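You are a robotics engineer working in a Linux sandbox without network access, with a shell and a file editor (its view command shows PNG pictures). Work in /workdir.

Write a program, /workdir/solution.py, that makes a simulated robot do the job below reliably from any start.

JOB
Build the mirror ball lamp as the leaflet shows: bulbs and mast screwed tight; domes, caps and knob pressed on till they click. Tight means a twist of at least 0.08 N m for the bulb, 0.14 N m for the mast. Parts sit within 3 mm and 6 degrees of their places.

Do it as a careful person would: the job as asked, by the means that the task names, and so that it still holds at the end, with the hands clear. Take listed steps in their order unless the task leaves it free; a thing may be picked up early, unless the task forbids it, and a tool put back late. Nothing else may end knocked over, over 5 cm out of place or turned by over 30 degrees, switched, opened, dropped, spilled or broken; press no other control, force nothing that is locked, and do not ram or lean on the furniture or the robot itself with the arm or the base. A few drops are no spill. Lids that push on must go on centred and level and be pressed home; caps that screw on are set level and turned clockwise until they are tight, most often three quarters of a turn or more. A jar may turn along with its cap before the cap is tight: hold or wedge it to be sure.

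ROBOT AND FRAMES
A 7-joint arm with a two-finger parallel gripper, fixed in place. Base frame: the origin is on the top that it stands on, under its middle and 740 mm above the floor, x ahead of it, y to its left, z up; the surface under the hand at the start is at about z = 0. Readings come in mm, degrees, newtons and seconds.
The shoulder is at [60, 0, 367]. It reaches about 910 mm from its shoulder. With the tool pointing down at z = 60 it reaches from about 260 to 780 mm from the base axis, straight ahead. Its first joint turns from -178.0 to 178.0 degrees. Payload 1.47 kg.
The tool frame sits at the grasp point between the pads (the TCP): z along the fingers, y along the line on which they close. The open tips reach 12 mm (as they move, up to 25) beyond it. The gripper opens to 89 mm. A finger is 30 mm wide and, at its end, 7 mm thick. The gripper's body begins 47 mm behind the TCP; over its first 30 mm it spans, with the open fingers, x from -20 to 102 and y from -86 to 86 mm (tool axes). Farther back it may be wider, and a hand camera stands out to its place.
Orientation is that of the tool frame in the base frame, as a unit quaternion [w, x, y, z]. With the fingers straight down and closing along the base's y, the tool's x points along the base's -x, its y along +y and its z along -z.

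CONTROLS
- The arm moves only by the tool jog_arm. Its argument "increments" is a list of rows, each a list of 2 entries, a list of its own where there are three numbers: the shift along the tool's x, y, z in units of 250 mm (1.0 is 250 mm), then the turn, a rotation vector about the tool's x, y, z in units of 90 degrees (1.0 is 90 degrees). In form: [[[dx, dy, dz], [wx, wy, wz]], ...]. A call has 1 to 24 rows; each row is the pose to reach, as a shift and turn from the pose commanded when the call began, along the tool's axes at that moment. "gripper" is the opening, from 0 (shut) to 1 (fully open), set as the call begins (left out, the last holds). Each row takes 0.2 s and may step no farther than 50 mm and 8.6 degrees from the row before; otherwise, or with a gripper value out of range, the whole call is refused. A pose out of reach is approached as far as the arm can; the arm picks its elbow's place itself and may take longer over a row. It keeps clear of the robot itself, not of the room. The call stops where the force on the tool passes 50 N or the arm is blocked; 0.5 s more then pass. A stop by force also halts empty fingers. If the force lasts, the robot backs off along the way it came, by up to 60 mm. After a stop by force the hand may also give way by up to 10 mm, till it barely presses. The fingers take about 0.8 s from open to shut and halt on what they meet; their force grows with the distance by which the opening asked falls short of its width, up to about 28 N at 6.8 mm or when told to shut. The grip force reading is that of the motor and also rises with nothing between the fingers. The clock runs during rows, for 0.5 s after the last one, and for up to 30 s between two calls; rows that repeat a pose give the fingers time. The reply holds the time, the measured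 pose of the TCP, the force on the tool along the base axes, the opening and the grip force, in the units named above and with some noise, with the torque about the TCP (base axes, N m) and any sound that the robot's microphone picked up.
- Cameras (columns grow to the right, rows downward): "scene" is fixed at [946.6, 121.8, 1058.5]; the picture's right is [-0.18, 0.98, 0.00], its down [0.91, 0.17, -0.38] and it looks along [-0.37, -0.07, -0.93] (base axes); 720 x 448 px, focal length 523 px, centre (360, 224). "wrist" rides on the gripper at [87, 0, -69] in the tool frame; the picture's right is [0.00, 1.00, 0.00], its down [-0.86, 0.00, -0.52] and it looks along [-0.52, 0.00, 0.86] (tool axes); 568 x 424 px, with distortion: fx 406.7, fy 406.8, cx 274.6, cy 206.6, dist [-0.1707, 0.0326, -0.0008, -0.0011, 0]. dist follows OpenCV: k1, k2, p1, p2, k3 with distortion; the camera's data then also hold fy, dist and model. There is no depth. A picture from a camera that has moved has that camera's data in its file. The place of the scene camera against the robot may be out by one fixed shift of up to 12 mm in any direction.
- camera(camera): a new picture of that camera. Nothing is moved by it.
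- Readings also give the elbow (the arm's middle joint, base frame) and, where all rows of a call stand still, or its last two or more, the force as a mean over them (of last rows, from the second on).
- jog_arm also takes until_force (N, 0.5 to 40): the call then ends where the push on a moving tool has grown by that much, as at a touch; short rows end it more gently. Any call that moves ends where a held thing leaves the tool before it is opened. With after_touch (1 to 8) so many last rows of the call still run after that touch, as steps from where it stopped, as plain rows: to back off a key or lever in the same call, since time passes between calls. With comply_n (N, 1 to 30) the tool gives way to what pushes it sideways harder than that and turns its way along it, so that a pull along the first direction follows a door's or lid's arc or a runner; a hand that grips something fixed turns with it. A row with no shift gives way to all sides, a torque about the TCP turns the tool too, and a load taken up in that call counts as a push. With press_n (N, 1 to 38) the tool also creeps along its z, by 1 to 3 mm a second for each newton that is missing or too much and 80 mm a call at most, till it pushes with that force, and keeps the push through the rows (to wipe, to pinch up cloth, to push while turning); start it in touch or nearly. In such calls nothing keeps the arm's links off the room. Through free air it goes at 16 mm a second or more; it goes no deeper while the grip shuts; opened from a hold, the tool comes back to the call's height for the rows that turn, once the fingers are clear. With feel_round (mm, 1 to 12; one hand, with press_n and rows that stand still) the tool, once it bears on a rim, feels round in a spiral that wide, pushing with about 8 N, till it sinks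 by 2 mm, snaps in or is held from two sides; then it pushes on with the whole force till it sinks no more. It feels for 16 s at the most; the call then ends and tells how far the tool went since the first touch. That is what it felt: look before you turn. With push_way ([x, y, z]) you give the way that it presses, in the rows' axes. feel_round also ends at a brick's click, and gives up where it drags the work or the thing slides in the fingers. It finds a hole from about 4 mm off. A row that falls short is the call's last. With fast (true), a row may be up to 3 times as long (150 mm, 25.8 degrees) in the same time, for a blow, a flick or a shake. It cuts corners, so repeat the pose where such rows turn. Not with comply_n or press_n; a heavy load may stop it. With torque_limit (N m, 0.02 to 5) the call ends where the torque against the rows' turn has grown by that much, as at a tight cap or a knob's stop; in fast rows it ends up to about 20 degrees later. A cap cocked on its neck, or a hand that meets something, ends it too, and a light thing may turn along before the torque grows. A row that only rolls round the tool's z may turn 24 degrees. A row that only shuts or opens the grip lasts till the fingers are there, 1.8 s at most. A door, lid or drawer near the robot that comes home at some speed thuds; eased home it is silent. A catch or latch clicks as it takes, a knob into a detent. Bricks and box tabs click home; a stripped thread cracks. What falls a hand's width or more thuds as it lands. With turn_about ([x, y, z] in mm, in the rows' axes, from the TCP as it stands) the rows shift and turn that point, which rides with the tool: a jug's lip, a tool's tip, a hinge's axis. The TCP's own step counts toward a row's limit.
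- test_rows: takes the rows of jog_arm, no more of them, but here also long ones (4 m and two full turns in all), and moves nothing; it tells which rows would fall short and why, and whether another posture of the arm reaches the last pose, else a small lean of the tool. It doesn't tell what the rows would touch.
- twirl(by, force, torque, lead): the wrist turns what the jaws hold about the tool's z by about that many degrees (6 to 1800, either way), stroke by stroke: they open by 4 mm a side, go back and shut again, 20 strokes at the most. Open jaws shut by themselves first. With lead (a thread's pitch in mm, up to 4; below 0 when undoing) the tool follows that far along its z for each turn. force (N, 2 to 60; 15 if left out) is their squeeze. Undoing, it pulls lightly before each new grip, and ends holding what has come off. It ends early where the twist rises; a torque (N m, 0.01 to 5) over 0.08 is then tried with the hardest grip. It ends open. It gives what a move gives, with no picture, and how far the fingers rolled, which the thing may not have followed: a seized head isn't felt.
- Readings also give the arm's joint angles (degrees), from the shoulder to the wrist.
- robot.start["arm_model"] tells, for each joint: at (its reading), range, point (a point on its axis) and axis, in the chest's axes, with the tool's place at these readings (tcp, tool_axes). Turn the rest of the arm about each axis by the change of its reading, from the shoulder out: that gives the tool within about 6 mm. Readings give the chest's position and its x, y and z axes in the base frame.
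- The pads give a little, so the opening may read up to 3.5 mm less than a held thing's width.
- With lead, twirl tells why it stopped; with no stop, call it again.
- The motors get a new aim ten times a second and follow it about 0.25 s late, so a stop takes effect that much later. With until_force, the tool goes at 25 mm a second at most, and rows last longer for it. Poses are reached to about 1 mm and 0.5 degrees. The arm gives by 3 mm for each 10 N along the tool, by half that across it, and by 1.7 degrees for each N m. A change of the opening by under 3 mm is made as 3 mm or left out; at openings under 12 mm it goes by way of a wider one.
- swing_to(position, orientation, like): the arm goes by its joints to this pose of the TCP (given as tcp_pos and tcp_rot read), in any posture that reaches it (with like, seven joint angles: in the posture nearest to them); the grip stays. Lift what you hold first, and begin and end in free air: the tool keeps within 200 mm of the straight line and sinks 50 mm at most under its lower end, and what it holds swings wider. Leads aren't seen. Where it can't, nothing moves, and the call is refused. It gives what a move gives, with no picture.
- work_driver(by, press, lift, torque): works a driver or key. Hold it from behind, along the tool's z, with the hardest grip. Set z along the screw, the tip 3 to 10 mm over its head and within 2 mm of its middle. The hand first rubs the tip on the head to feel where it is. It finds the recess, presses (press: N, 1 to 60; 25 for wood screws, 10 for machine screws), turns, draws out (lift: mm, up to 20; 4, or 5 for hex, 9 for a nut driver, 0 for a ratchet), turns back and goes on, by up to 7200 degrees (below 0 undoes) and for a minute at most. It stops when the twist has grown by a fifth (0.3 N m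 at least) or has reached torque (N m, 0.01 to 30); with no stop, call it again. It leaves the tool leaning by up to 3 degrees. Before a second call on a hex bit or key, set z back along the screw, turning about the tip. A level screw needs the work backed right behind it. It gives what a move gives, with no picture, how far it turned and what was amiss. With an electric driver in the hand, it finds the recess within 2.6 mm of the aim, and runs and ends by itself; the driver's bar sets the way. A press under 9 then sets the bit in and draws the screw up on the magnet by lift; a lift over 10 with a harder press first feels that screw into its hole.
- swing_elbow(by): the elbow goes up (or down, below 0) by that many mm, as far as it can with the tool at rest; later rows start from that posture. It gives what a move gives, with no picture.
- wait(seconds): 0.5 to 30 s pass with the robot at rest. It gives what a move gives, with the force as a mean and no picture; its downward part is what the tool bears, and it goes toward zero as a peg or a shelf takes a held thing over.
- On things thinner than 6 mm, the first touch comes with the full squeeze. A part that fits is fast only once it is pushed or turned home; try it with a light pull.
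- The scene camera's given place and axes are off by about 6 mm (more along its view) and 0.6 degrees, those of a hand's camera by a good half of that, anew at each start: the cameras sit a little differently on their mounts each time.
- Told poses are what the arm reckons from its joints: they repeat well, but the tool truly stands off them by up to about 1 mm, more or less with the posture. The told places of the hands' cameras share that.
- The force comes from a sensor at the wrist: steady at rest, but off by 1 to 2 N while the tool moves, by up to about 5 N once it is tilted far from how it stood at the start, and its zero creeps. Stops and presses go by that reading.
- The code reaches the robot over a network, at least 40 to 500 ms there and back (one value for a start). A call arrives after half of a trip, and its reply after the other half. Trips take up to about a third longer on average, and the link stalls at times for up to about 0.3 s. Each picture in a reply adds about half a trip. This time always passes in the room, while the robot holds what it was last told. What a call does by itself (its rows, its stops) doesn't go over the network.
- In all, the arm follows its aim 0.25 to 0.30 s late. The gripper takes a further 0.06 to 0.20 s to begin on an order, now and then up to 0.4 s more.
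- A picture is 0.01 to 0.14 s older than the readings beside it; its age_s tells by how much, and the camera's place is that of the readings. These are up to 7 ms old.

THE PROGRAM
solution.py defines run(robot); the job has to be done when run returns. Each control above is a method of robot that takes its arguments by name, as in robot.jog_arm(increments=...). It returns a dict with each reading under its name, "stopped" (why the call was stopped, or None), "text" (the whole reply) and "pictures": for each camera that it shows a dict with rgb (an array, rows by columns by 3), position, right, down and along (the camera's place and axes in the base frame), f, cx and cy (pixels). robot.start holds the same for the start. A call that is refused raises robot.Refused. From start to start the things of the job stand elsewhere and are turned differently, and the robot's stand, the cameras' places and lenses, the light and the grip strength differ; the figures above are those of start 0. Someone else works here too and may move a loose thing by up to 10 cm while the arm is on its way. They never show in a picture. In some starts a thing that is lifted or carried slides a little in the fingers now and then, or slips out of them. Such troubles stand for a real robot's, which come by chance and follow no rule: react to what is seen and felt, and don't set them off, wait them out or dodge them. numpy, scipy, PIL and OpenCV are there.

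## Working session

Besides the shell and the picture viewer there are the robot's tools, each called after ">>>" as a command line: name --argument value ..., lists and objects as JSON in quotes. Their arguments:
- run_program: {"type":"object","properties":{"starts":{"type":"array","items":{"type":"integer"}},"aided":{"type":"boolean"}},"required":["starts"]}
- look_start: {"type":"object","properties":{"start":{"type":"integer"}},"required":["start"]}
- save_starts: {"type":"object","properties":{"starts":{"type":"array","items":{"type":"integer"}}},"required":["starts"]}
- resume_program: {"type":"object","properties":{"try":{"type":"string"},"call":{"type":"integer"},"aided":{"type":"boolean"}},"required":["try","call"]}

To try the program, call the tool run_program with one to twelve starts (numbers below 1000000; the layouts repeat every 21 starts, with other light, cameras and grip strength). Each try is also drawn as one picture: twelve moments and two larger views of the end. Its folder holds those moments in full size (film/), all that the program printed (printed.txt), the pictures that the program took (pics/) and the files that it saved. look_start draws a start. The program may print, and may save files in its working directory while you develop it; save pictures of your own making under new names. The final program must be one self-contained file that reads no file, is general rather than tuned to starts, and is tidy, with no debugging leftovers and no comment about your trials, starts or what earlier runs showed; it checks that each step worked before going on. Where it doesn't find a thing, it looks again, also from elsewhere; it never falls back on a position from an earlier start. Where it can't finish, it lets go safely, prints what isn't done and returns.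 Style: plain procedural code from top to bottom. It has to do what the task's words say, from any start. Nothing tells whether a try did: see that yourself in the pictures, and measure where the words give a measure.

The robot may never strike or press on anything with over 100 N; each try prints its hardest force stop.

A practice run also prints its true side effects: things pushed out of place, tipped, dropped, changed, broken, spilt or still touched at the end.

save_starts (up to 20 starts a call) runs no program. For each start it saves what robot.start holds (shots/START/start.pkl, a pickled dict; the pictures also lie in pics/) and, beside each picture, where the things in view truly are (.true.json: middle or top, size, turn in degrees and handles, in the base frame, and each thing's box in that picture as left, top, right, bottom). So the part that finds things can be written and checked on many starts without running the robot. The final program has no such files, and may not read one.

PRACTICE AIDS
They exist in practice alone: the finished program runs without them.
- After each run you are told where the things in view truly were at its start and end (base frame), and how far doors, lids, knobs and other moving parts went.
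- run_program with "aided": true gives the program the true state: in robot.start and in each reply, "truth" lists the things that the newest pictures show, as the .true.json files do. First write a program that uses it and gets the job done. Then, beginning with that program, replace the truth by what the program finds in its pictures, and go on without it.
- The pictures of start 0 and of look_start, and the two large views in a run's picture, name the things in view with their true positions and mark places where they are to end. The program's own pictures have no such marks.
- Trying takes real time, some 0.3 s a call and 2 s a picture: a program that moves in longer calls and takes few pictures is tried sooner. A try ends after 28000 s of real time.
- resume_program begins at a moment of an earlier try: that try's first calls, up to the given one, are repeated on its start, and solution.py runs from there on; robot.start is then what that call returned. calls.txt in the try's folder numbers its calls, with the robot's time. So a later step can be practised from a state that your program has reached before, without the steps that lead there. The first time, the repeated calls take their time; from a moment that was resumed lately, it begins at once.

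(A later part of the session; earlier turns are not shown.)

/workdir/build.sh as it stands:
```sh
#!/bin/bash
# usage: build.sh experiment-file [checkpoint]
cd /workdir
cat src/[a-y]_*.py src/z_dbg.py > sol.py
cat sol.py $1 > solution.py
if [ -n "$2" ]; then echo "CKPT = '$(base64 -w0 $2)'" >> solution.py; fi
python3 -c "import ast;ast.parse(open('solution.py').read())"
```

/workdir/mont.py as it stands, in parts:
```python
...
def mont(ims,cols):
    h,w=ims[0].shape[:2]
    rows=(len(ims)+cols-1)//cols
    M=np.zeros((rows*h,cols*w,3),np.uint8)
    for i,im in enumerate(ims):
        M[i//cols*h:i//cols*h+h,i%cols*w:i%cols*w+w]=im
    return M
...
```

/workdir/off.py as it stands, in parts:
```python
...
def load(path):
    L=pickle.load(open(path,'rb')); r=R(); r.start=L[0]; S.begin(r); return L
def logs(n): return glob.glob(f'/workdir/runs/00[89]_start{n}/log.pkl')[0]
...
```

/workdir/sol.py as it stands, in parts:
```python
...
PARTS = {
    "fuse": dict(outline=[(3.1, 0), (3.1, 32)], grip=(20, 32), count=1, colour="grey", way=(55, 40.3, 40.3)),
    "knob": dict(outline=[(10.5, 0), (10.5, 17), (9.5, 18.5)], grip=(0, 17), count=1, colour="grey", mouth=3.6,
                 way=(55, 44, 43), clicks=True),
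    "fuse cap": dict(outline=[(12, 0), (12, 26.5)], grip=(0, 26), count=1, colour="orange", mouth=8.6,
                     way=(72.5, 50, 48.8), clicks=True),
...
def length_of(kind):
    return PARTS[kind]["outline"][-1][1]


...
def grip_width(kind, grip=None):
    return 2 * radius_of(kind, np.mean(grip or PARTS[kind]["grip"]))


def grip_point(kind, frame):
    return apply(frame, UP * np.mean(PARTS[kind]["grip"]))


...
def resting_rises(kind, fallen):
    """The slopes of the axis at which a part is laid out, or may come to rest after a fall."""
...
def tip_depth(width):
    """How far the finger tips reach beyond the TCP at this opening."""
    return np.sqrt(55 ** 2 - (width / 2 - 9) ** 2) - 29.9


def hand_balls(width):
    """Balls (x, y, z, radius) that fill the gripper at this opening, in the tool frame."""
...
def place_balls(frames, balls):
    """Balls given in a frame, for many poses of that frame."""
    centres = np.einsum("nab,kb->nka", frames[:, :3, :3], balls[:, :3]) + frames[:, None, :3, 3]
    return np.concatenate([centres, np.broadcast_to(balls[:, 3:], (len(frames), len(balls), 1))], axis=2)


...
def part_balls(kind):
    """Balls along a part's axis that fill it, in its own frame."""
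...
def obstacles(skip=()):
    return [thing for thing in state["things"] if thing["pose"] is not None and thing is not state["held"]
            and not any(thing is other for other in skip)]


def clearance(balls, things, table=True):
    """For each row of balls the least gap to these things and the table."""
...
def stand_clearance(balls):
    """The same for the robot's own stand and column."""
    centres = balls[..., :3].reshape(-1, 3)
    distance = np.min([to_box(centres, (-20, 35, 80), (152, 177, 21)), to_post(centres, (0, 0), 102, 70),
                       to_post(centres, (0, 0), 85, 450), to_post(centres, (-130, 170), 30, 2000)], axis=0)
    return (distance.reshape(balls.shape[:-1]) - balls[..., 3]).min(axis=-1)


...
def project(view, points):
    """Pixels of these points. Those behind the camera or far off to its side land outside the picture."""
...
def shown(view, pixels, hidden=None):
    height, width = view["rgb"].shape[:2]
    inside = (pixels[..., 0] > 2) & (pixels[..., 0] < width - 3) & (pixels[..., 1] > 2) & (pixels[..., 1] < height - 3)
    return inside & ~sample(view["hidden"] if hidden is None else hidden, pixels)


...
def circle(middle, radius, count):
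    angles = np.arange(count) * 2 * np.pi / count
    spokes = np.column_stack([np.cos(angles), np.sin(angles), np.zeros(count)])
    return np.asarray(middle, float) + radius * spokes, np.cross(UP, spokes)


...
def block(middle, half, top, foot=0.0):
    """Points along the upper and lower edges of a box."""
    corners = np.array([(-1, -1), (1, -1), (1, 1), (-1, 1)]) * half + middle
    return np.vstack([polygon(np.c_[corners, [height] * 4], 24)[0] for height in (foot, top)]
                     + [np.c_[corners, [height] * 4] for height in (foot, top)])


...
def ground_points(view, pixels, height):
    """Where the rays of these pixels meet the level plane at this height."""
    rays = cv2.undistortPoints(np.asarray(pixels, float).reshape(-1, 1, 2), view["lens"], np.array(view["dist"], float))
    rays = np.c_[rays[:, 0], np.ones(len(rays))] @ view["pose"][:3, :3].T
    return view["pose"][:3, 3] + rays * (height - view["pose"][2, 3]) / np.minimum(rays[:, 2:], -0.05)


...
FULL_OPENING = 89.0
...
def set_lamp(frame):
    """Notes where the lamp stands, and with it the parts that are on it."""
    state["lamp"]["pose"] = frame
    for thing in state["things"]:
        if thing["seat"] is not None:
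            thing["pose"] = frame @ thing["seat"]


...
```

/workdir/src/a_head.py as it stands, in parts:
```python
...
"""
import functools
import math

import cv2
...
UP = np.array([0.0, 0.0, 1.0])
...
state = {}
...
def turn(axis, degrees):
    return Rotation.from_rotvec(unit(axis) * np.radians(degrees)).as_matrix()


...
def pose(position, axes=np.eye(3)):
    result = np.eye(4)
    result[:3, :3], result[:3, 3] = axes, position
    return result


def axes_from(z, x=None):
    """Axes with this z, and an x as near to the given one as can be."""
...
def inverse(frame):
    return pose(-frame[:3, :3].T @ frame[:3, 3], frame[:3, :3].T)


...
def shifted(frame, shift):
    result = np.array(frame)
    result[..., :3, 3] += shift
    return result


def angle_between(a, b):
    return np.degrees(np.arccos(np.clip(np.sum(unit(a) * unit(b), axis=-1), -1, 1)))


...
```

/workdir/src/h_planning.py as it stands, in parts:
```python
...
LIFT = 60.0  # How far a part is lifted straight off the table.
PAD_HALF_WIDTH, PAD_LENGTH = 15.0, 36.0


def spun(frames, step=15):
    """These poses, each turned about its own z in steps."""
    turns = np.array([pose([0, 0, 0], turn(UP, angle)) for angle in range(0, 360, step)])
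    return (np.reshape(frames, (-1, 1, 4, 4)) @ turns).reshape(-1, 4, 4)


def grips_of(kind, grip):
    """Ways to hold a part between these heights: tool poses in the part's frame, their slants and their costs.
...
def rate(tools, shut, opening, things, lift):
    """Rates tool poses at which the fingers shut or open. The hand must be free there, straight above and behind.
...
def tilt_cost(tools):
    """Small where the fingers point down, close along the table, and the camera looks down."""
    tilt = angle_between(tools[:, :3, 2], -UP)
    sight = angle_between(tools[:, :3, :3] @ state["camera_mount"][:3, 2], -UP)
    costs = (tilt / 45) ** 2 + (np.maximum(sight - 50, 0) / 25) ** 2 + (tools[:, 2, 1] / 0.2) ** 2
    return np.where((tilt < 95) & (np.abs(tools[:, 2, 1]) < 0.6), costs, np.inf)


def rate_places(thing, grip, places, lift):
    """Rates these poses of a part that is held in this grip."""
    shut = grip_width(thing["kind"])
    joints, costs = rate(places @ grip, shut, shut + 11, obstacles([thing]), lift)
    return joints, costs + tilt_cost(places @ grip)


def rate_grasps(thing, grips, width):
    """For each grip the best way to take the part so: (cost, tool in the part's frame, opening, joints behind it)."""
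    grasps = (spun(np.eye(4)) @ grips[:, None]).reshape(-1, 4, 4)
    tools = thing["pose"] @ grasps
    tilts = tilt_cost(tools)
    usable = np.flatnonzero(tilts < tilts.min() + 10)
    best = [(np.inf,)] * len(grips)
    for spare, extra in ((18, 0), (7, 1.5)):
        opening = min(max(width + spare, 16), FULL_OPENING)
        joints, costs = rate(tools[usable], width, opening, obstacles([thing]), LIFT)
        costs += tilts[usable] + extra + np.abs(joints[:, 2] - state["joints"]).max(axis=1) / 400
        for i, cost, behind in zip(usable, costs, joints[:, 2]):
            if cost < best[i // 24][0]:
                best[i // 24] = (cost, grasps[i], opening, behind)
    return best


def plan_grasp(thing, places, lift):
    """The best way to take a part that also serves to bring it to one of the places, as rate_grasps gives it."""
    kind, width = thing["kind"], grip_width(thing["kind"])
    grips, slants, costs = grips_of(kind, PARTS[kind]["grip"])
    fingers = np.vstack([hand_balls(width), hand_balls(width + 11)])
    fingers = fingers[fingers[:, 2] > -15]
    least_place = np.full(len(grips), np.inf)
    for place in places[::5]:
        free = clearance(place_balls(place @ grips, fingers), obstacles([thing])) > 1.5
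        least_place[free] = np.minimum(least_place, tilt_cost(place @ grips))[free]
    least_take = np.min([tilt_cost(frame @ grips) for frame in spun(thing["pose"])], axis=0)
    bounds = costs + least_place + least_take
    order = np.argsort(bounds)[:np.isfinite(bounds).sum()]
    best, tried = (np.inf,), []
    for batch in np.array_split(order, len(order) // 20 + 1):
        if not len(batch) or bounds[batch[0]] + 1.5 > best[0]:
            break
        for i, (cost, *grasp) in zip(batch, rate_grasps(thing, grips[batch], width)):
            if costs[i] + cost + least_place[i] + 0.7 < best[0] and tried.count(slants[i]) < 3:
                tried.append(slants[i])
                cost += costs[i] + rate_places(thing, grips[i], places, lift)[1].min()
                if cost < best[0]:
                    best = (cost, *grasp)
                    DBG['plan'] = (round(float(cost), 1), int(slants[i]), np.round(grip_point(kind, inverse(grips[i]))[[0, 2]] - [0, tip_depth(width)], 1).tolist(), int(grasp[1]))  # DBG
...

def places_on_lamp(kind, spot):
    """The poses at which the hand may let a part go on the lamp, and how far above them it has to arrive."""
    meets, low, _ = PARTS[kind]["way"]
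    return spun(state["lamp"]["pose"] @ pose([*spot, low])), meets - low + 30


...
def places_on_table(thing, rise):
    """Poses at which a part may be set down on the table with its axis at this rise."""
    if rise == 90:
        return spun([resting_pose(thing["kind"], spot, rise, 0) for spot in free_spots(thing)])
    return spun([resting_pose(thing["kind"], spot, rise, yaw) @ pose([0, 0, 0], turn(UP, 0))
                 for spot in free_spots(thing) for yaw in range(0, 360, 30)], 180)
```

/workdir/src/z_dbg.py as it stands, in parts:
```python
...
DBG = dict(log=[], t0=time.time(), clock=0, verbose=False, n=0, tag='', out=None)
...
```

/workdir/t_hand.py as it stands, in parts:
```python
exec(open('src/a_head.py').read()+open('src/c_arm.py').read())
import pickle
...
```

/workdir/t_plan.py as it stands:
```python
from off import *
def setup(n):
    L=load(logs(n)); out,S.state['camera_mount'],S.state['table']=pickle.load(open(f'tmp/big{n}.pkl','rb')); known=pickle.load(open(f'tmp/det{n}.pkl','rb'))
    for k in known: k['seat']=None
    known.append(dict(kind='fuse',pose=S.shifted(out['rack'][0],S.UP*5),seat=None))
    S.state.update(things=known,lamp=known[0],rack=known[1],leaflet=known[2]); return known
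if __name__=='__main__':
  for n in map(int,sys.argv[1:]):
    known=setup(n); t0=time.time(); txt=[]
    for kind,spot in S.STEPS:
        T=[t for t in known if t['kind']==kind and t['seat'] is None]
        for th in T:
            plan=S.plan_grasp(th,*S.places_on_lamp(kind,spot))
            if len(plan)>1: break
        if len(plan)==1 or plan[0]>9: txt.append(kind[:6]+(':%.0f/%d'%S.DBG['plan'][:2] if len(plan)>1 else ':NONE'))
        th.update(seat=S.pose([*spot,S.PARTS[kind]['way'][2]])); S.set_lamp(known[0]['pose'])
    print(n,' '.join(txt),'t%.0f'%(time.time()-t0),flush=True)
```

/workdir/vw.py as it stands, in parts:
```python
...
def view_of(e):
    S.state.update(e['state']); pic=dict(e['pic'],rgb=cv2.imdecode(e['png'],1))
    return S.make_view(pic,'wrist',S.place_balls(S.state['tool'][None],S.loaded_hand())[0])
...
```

View /workdir/tmp/o.png

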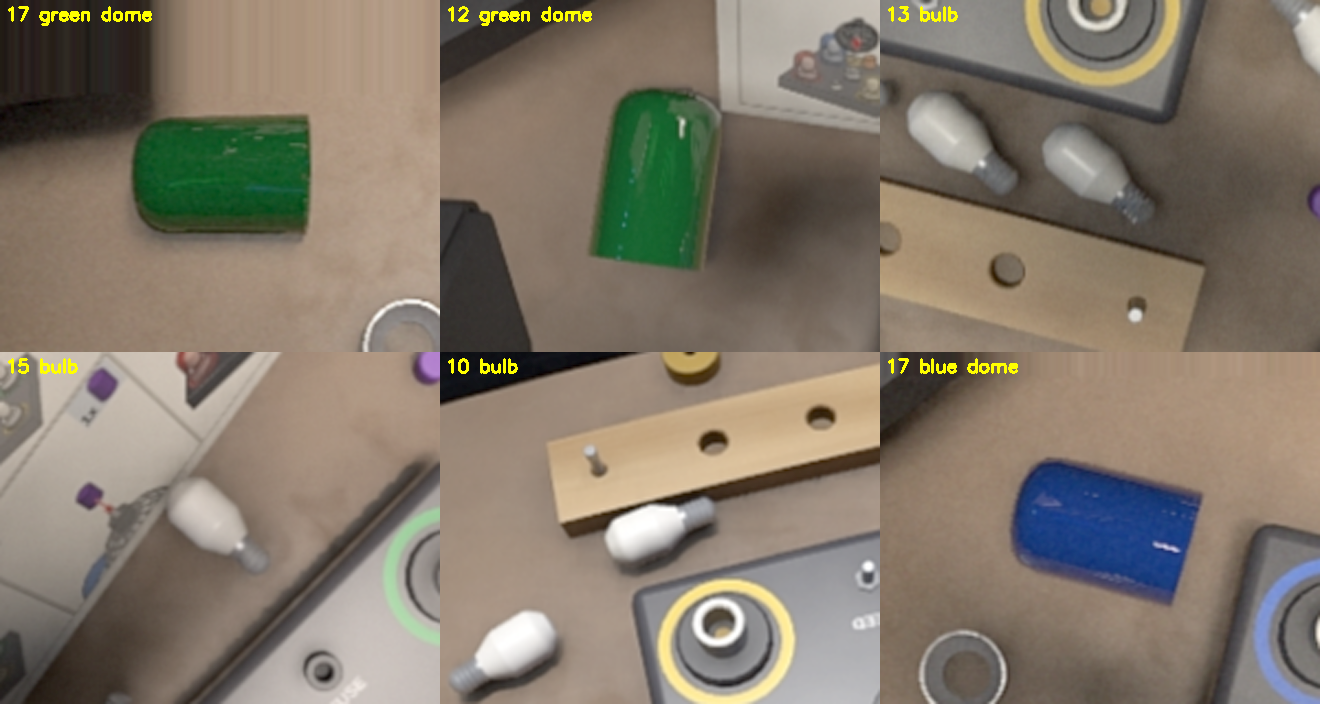

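```bash
cd /workdir && python3 - <<'EOF'
s=open('src/h_planning.py').read()
a=s.index('def rate_grasps'); b=s.index('def places_on_lamp')
new='''def rate_grasps(thing, grips, width):
    """For each grip the best way to take the part so, as a plan."""
    grasps = (spun(np.eye(4)) @ grips[:, None]).reshape(-1, 4, 4)
    tools = thing["pose"] @ grasps
    tilts = tilt_cost(tools)
    usable = np.flatnonzero(tilts < tilts.min() + 10)
    plans = [NO_PLAN] * len(grips)
    for spare, extra in ((18, 0), (7, 1.5)):
        opening = min(max(width + spare, 16), FULL_OPENING)
        joints, costs = rate(tools[usable], width, opening, obstacles([thing]), LIFT)
        costs += tilts[usable] + extra + np.abs(joints[:, 2] - state["joints"]).max(axis=1) / 400
        for i, cost, behind in zip(usable, costs, joints[:, 2]):
            if cost < plans[i // 24]["cost"]:
                plans[i // 24] = dict(cost=cost, thing=thing, grasp=grasps[i], grip=grips[i // 24], width=width,
                                      opening=opening, behind=behind)
    return plans


def plan_grasp(thing, places, lift):
    """The best way to take a part that also serves to bring it to one of the places."""
    kind, width = thing["kind"], grip_width(thing["kind"])
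    grips, slants, costs = grips_of(kind, PARTS[kind]["grip"])
    fingers = np.vstack([hand_balls(width), hand_balls(width + 11)])
    fingers = fingers[fingers[:, 2] > -15]
    least_place = np.full(len(grips), np.inf)
    for place in places[::5]:
        free = clearance(place_balls(place @ grips, fingers), obstacles([thing])) > 1.5
        least_place[free] = np.minimum(least_place, tilt_cost(place @ grips))[free]
    least_take = np.min([tilt_cost(frame @ grips) for frame in spun(thing["pose"])], axis=0)
    bounds = costs + least_place + least_take
    order = np.argsort(bounds)[:np.isfinite(bounds).sum()]
    best, tried = NO_PLAN, []
    for batch in np.array_split(order, len(order) // 20 + 1):
        if not len(batch) or bounds[batch[0]] + 1.5 > best["cost"]:
            break
        for i, plan in zip(batch, rate_grasps(thing, grips[batch], width)):
            if costs[i] + plan["cost"] + least_place[i] + 0.7 < best["cost"] and tried.count(slants[i]) < 3:
                tried.append(slants[i])
                cost = costs[i] + plan["cost"] + rate_places(thing, grips[i], width, places, lift)[1].min()
                if cost < best["cost"]:
                    best = dict(plan, cost=cost, places=places)
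    return best


def end_grips(kind):
    """Ways to hold a short part by its two ends, and their costs."""
    length = length_of(kind)
    sides, depths, yaws = (grid.ravel() for grid in np.meshgrid((-8, -4, 0, 4, 8), (3, 5, 8), (0, 180)))
    grips = [pose([0, 0, length / 2], [[0, 0, -1], [-1, 0, 0], [0, 1, 0]])
             @ pose([0, side, depth - tip_depth(length)][::1], np.eye(3)) for side, depth in zip(0 * sides, depths)]
    grips = [grip @ pose([side, 0, 0], turn(UP, yaw)) for grip, side, yaw in zip(grips, sides, yaws)]
    return np.array(grips), 2 + (sides / 8) ** 2 + 3 / depths


def plan_pinch(thing):
    """A grasp that only gets a part out of a tight spot. It may be askew: the shutting fingers straighten the part."""
    kind, others = thing["kind"], obstacles([thing])
    families = [(*grips_of(kind, PARTS[kind]["grip"])[::2], grip_width(kind), (0, -10, 10, -20, 20, -30, 30))]
    if length_of(kind) < 70:
        families.append((*end_grips(kind), length_of(kind), (0,)))
    pivot = inverse(thing["pose"]) @ pose(grip_point(kind, thing["pose"]), axes_from(UP, thing["pose"][:3, 2] + [1e-3, 0, 0]))
    best = NO_PLAN
    for grips, grip_costs, width, yaws in families:
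        for yaw, aside in itertools.product(yaws, (0, -2.5, 2.5)):
            skew = pivot @ pose([0, aside, 0], turn(UP, yaw)) @ inverse(pivot)
            body = place_balls((thing["pose"] @ skew)[None], part_balls(kind))
            if (yaw or aside) and clearance(body, others, table=False)[0] < 0:
                continue
            grasps = (spun(skew, 10) @ grips[:, None]).reshape(-1, 4, 4)
            costs = np.repeat(grip_costs, 36) + tilt_cost(thing["pose"] @ grasps) + abs(yaw) / 10 + abs(aside) / 5
            for spare in (14, 9, 5):
                opening = min(max(width + spare, 16), FULL_OPENING)
                usable = np.flatnonzero(costs < min(best["cost"] - 2, costs.min() + 5))
                tips = hand_balls(opening)
                tips = place_balls(thing["pose"] @ grasps[usable], tips[tips[:, 3] < 10])
                usable = usable[clearance(tips, others + [thing]) > 0.8]
                usable = usable[np.argsort(costs[usable])[:150]]
                joints, strains = rate(thing["pose"] @ grasps[usable], width, opening, others, LIFT)
                for i, cost, behind in zip(usable, costs[usable] + strains + 12 / spare, joints[:, 2]):
                    if cost < best["cost"]:
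                        best = dict(cost=cost, thing=thing, grasp=grasps[i], grip=grips[i // 36], width=width,
                                    opening=opening, behind=behind)
                        DBG['pinch'] = (yaw, aside, spare, width)  # DBG
    return best


'''
s=s[:a]+new+s[b:]
s=s.replace('''def rate_places(thing, grip, places, lift):
    """Rates these poses of a part that is held in this grip."""
    shut = grip_width(thing["kind"])
    joints, costs = rate(places @ grip, shut, shut + 11, obstacles([thing]), lift)''','''def rate_places(thing, grip, width, places, lift):
    """Rates these poses of a part that is held in this grip."""
    joints, costs = rate(places @ grip, width, width + 11, obstacles([thing]), lift)''')
s=s.replace('PAD_HALF_WIDTH, PAD_LENGTH = 15.0, 36.0\n','''PAD_HALF_WIDTH, PAD_LENGTH = 15.0, 36.0

# A plan to take a part holds its cost, the thing, the tool's pose in the part's frame before the fingers shut (grasp)
# and after (grip), the width between the fingers then, their opening before, and the joint angles behind the part.
NO_PLAN = dict(cost=np.inf)
''')
s=s.replace(''' @ pose([0, 0, 0], turn(UP, 0))
''','\n')
s=s.replace('''    grips = [pose([0, 0, length / 2], [[0, 0, -1], [-1, 0, 0], [0, 1, 0]])
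             @ pose([0, side, depth - tip_depth(length)][::1], np.eye(3)) for side, depth in zip(0 * sides, depths)]
    grips = [grip @ pose([side, 0, 0], turn(UP, yaw)) for grip, side, yaw in zip(grips, sides, yaws)]
''','''    across = pose([0, 0, length / 2], [[0, 0, -1], [-1, 0, 0], [0, 1, 0]])
    grips = [across @ pose([side, 0, depth - tip_depth(length)], turn(UP, yaw))
             for side, depth, yaw in zip(sides, depths, yaws)]
''')
open('src/h_planning.py','w').write(s)
s=open('src/a_head.py').read()
s=s.replace('import functools\n','import functools\nimport itertools\n'); open('src/a_head.py','w').write(s)
s=open('src/z_dbg.py').read()
s+='''def plan_text(plan):
    if 'thing' not in plan: return 'NONE'
    g = plan['grip']; tool = plan['thing']['pose'] @ plan['grasp']
    slant = np.degrees(np.arctan2(-g[0, 2], -g[2, 2]))
    return 'c%.1f/sl%.0f/tilt%.0f/o%.0f' % (plan['cost'], slant, angle_between(tool[:3, 2], -UP), plan['opening'] - plan['width'])
'''
open('src/z_dbg.py','w').write(s)
EOF
cat > t_rel.py <<'EOF'
from t_plan import *
for n in map(int,sys.argv[1:]):
    known=setup(n); t0=time.time(); txt=[]
    for kind,spot in S.STEPS:
        T=[t for t in known if t['kind']==kind and t['seat'] is None]
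        th=T[0]
        if kind in('bulb','mast') or 'dome' in kind:
            best=S.NO_PLAN
            for t in T:
                plan=S.plan_grasp(t,*S.places_on_lamp(kind,spot))
                if plan['cost']<best['cost']: best,th=plan,t
                if best['cost']<9: break
            if best['cost']>13:
                s=kind[:6]+':'+S.plan_text(best)+'(r%.0f)'%np.hypot(*th['pose'][:2,3])
                t1=time.time(); plan=S.plan_pinch(th)
                s+=' pinch '+S.plan_text(plan)+str(S.DBG.get('pinch'))+'t%.0f'%(time.time()-t1)
                if 'thing' in plan:
                    s+=' put %.0f'%S.rate_places(th,plan['grip'],plan['width'],S.places_on_table(th,S.resting_rises(kind,False)[-1 if 'dome' in kind else 0]),S.LIFT)[1].min()
                    s+=' stand %.0f'%S.stand_clearance(S.place_balls(S.shifted(th['pose'],S.UP*50)[None],S.part_balls(kind)))[0]
                txt.append('\n   '+s)
        th.update(seat=S.pose([*spot,S.PARTS[kind]['way'][2]])); S.set_lamp(known[0]['pose'])
    print(n,' '.join(txt),'t%.0f'%(time.time()-t0),flush=True)
EOF
./build.sh exp0.py; export OMP_NUM_THREADS=1 OPENBLAS_NUM_THREADS=1; (timeout 570 python3 t_rel.py 1 10 12 13 2 4 > tmp/a.txt 2>&1 &  timeout 570 python3 t_rel.py 15 16 17 18 20 > tmp/b.txt 2>&1; wait); cat tmp/a.txt tmp/b.txt
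```

```text
1 
   bulb:c18.4/sl90/tilt30/o7(r583) pinch c5.9/sl90/tilt0/o14(0, 0, 14, 56.5)t6 put 1 stand 441 
   mast:NONE(r621) pinch c3.0/sl90/tilt5/o14(0, 0, 14, np.float64(14.0))t0 put 1 stand 402 
   yellow:NONE(r795) pinch c2.4/sl110/tilt20/o14(0, 0, 14, np.float64(50.0))t1 put 1 stand 622 t29
10 
   bulb:NONE(r594) pinch c6.5/sl90/tilt10/o14(0, 2.5, 14, 56.5)t5 put 1 stand 410 
   mast:NONE(r801) pinch c4.8/sl110/tilt19/o14(0, 0, 14, np.float64(14.0))t1 put 1 stand 604 
   blue d:c17.9/sl70/tilt35/o18(r245) pinch c8.4/sl130/tilt42/o9(10, 2.5, 9, np.float64(50.0))t5 put 2 stand 23 
   green :c17.5/sl-60/tilt33/o18(r310) pinch c2.4/sl-110/tilt20/o14(0, 0, 14, np.float64(50.0))t1 put 1 stand 73 t30
12 
   green :NONE(r239) pinch c4.9/sl140/tilt50/o9(0, 0, 9, np.float64(50.0))t1 put 2 stand 33 t18
13 
   bulb:NONE(r561) pinch NONE(0, 0, 9, np.float64(50.0))t12 
   bulb:NONE(r611) pinch NONE(0, 0, 9, np.float64(50.0))t12 
   bulb:NONE(r495) pinch c8.8/sl90/tilt11/o5(0, 0, 5, 56.5)t12 put 1 stand 326 
   red do:c19.6/sl80/tilt32/o18(r292) pinch c6.1/sl110/tilt22/o14(0, 0, 14, np.float64(50.0))t3 put 1 stand 69 t58
2 
   mast:c15.8/sl70/tilt28/o7(r864) pinch c11.0/sl70/tilt26/o14(-10, -2.5, 14, np.float64(14.0))t5 put 1 stand 673 t20
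4 
   red do:c17.3/sl70/tilt36/o18(r294) pinch c6.0/sl100/tilt14/o14(0, 0, 14, np.float64(50.0))t3 put 0 stand 85 t34
15 
   bulb:NONE(r334) pinch c7.0/sl90/tilt10/o14(0, 0, 14, 56.5)t12 put 1 stand 116 
   bulb:NONE(r423) pinch c3.8/sl-90/tilt1/o14(0, 0, 14, np.float64(25.2))t1 put 1 stand 179 t36
16 
   bulb:NONE(r519) pinch c5.7/sl90/tilt1/o14(0, 0, 14, 56.5)t3 put 1 stand 385 t25
17 
   blue d:NONE(r247) pinch c8.4/sl-110/tilt20/o14(10, 0, 14, np.float64(50.0))t7 put 1 stand 39 
   green :NONE(r242) pinch c11.0/sl120/tilt30/o9(-10, -2.5, 9, np.float64(50.0))t8 put 1 stand -12 t33
18 
   bulb:NONE(r807) pinch c3.4/sl110/tilt19/o14(0, 0, 14, np.float64(25.2))t1 put 1 stand 618 
   bulb:c17.8/sl90/tilt30/o7(r661) pinch c7.1/sl90/tilt20/o14(0, 2.5, 14, 56.5)t3 put 1 stand 471 t37
20 
   yellow:c14.0/sl80/tilt31/o18(r885) pinch NONE(0, 2.5, 14, 56.5)t9 t36
```

```bash
cd /workdir && cat > tmp/crop2.py <<'EOF'
import sys; sys.path.insert(0,'/workdir')
from t_plan import *
ims=[]
for n in (17,12,10):
    L=load(logs(n)); known=setup(n)
    th=[t for t in known if t['kind']=='green dome'][0]; print(n,th['pose'][:3,3].round(),th['pose'][:3,2].round(2))
    p=np.array([130,-140,80.]) if n!=12 else np.array([130,210,80.]); c=[]
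    for e in L[1:]:
        if 'pic' not in e: continue
        v=view_of(e); px=S.project(v,p)
        if S.shown(v,px): c.append((np.linalg.norm(px-[284,180])+1000*(e['tag']=='scene'),v,px))
    for d,v,px in sorted(c,key=lambda a:a[0])[:2]:
        im=(255*(v['rgb'][:,:,::-1]/255.)**.5).astype(np.uint8).copy()
        for q in S.project(v,S.block((-20,35),(152,177),101,60)): cv2.circle(im,tuple(np.rint(q).astype(int).tolist()),1,(0,0,255),-1)
        ims.append(cv2.resize(im,(568,424)))
cv2.imwrite('tmp/o.png',mont(ims,3))
EOF
python3 tmp/crop2.py
```

```text
17 [ 183. -158.   24.] [-1.    0.06  0.  ]
12 [237.  29.  24.] [-0.8   0.59  0.  ]
10 [ -82. -299.   24.] [-0.04  1.    0.  ]
```

View /workdir/tmp/o.png

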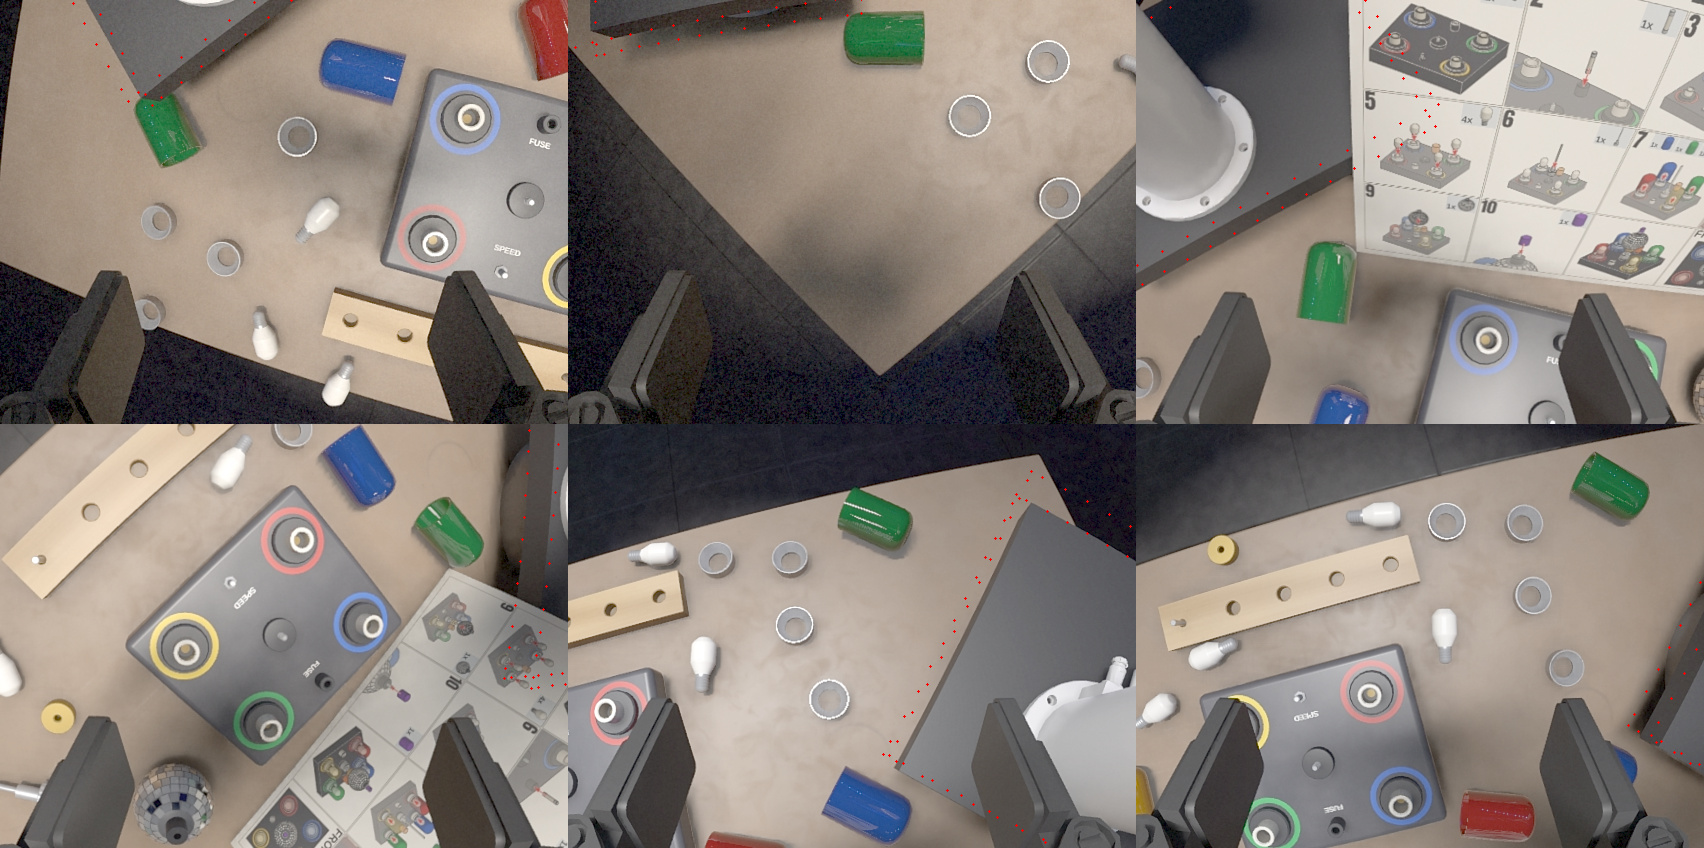

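```bash
cd /workdir && cat > tmp/crop3.py <<'EOF'
import sys; sys.path.insert(0,'/workdir')
from t_plan import *
def views(n,p):
    L=load(logs(n)); setup(n); c=[]
    for e in L[1:]:
        if 'pic' not in e: continue
        v=view_of(e); px=S.project(v,p)
        if S.shown(v,px): c.append((np.linalg.norm(px-[284,180])+1000*(e['tag']=='scene'),v,px))
    return [a[1] for a in sorted(c,key=lambda a:a[0])[:2]]
p=np.array([130,-140,80.])
v=views(17,p)[0]
for h in (60,80,100): print(17,h,S.ground_points(v,[(152,99)],h).round())
V=views(10,p)
for h in (60,80,100): print(10,h,S.ground_points(V[0],[(900-568,766-424),(1031-568,505-424)],h).round().tolist(),S.ground_points(V[1],[(1643-1136,737-424)],h).round())
EOF
python3 tmp/crop3.py
```

```text
17 60 [[ 128. -139.   60.]]
17 80 [[ 136. -130.   80.]]
17 100 [[ 145. -121.  100.]]
10 60 [[134.0, -125.0, 60.0], [-169.0, -122.0, 60.0]] [[ 135. -120.   60.]]
10 80 [[134.0, -128.0, 80.0], [-152.0, -125.0, 80.0]] [[ 136. -134.   80.]]
10 100 [[135.0, -130.0, 100.0], [-134.0, -128.0, 100.0]] [[ 137. -148.  100.]]
```

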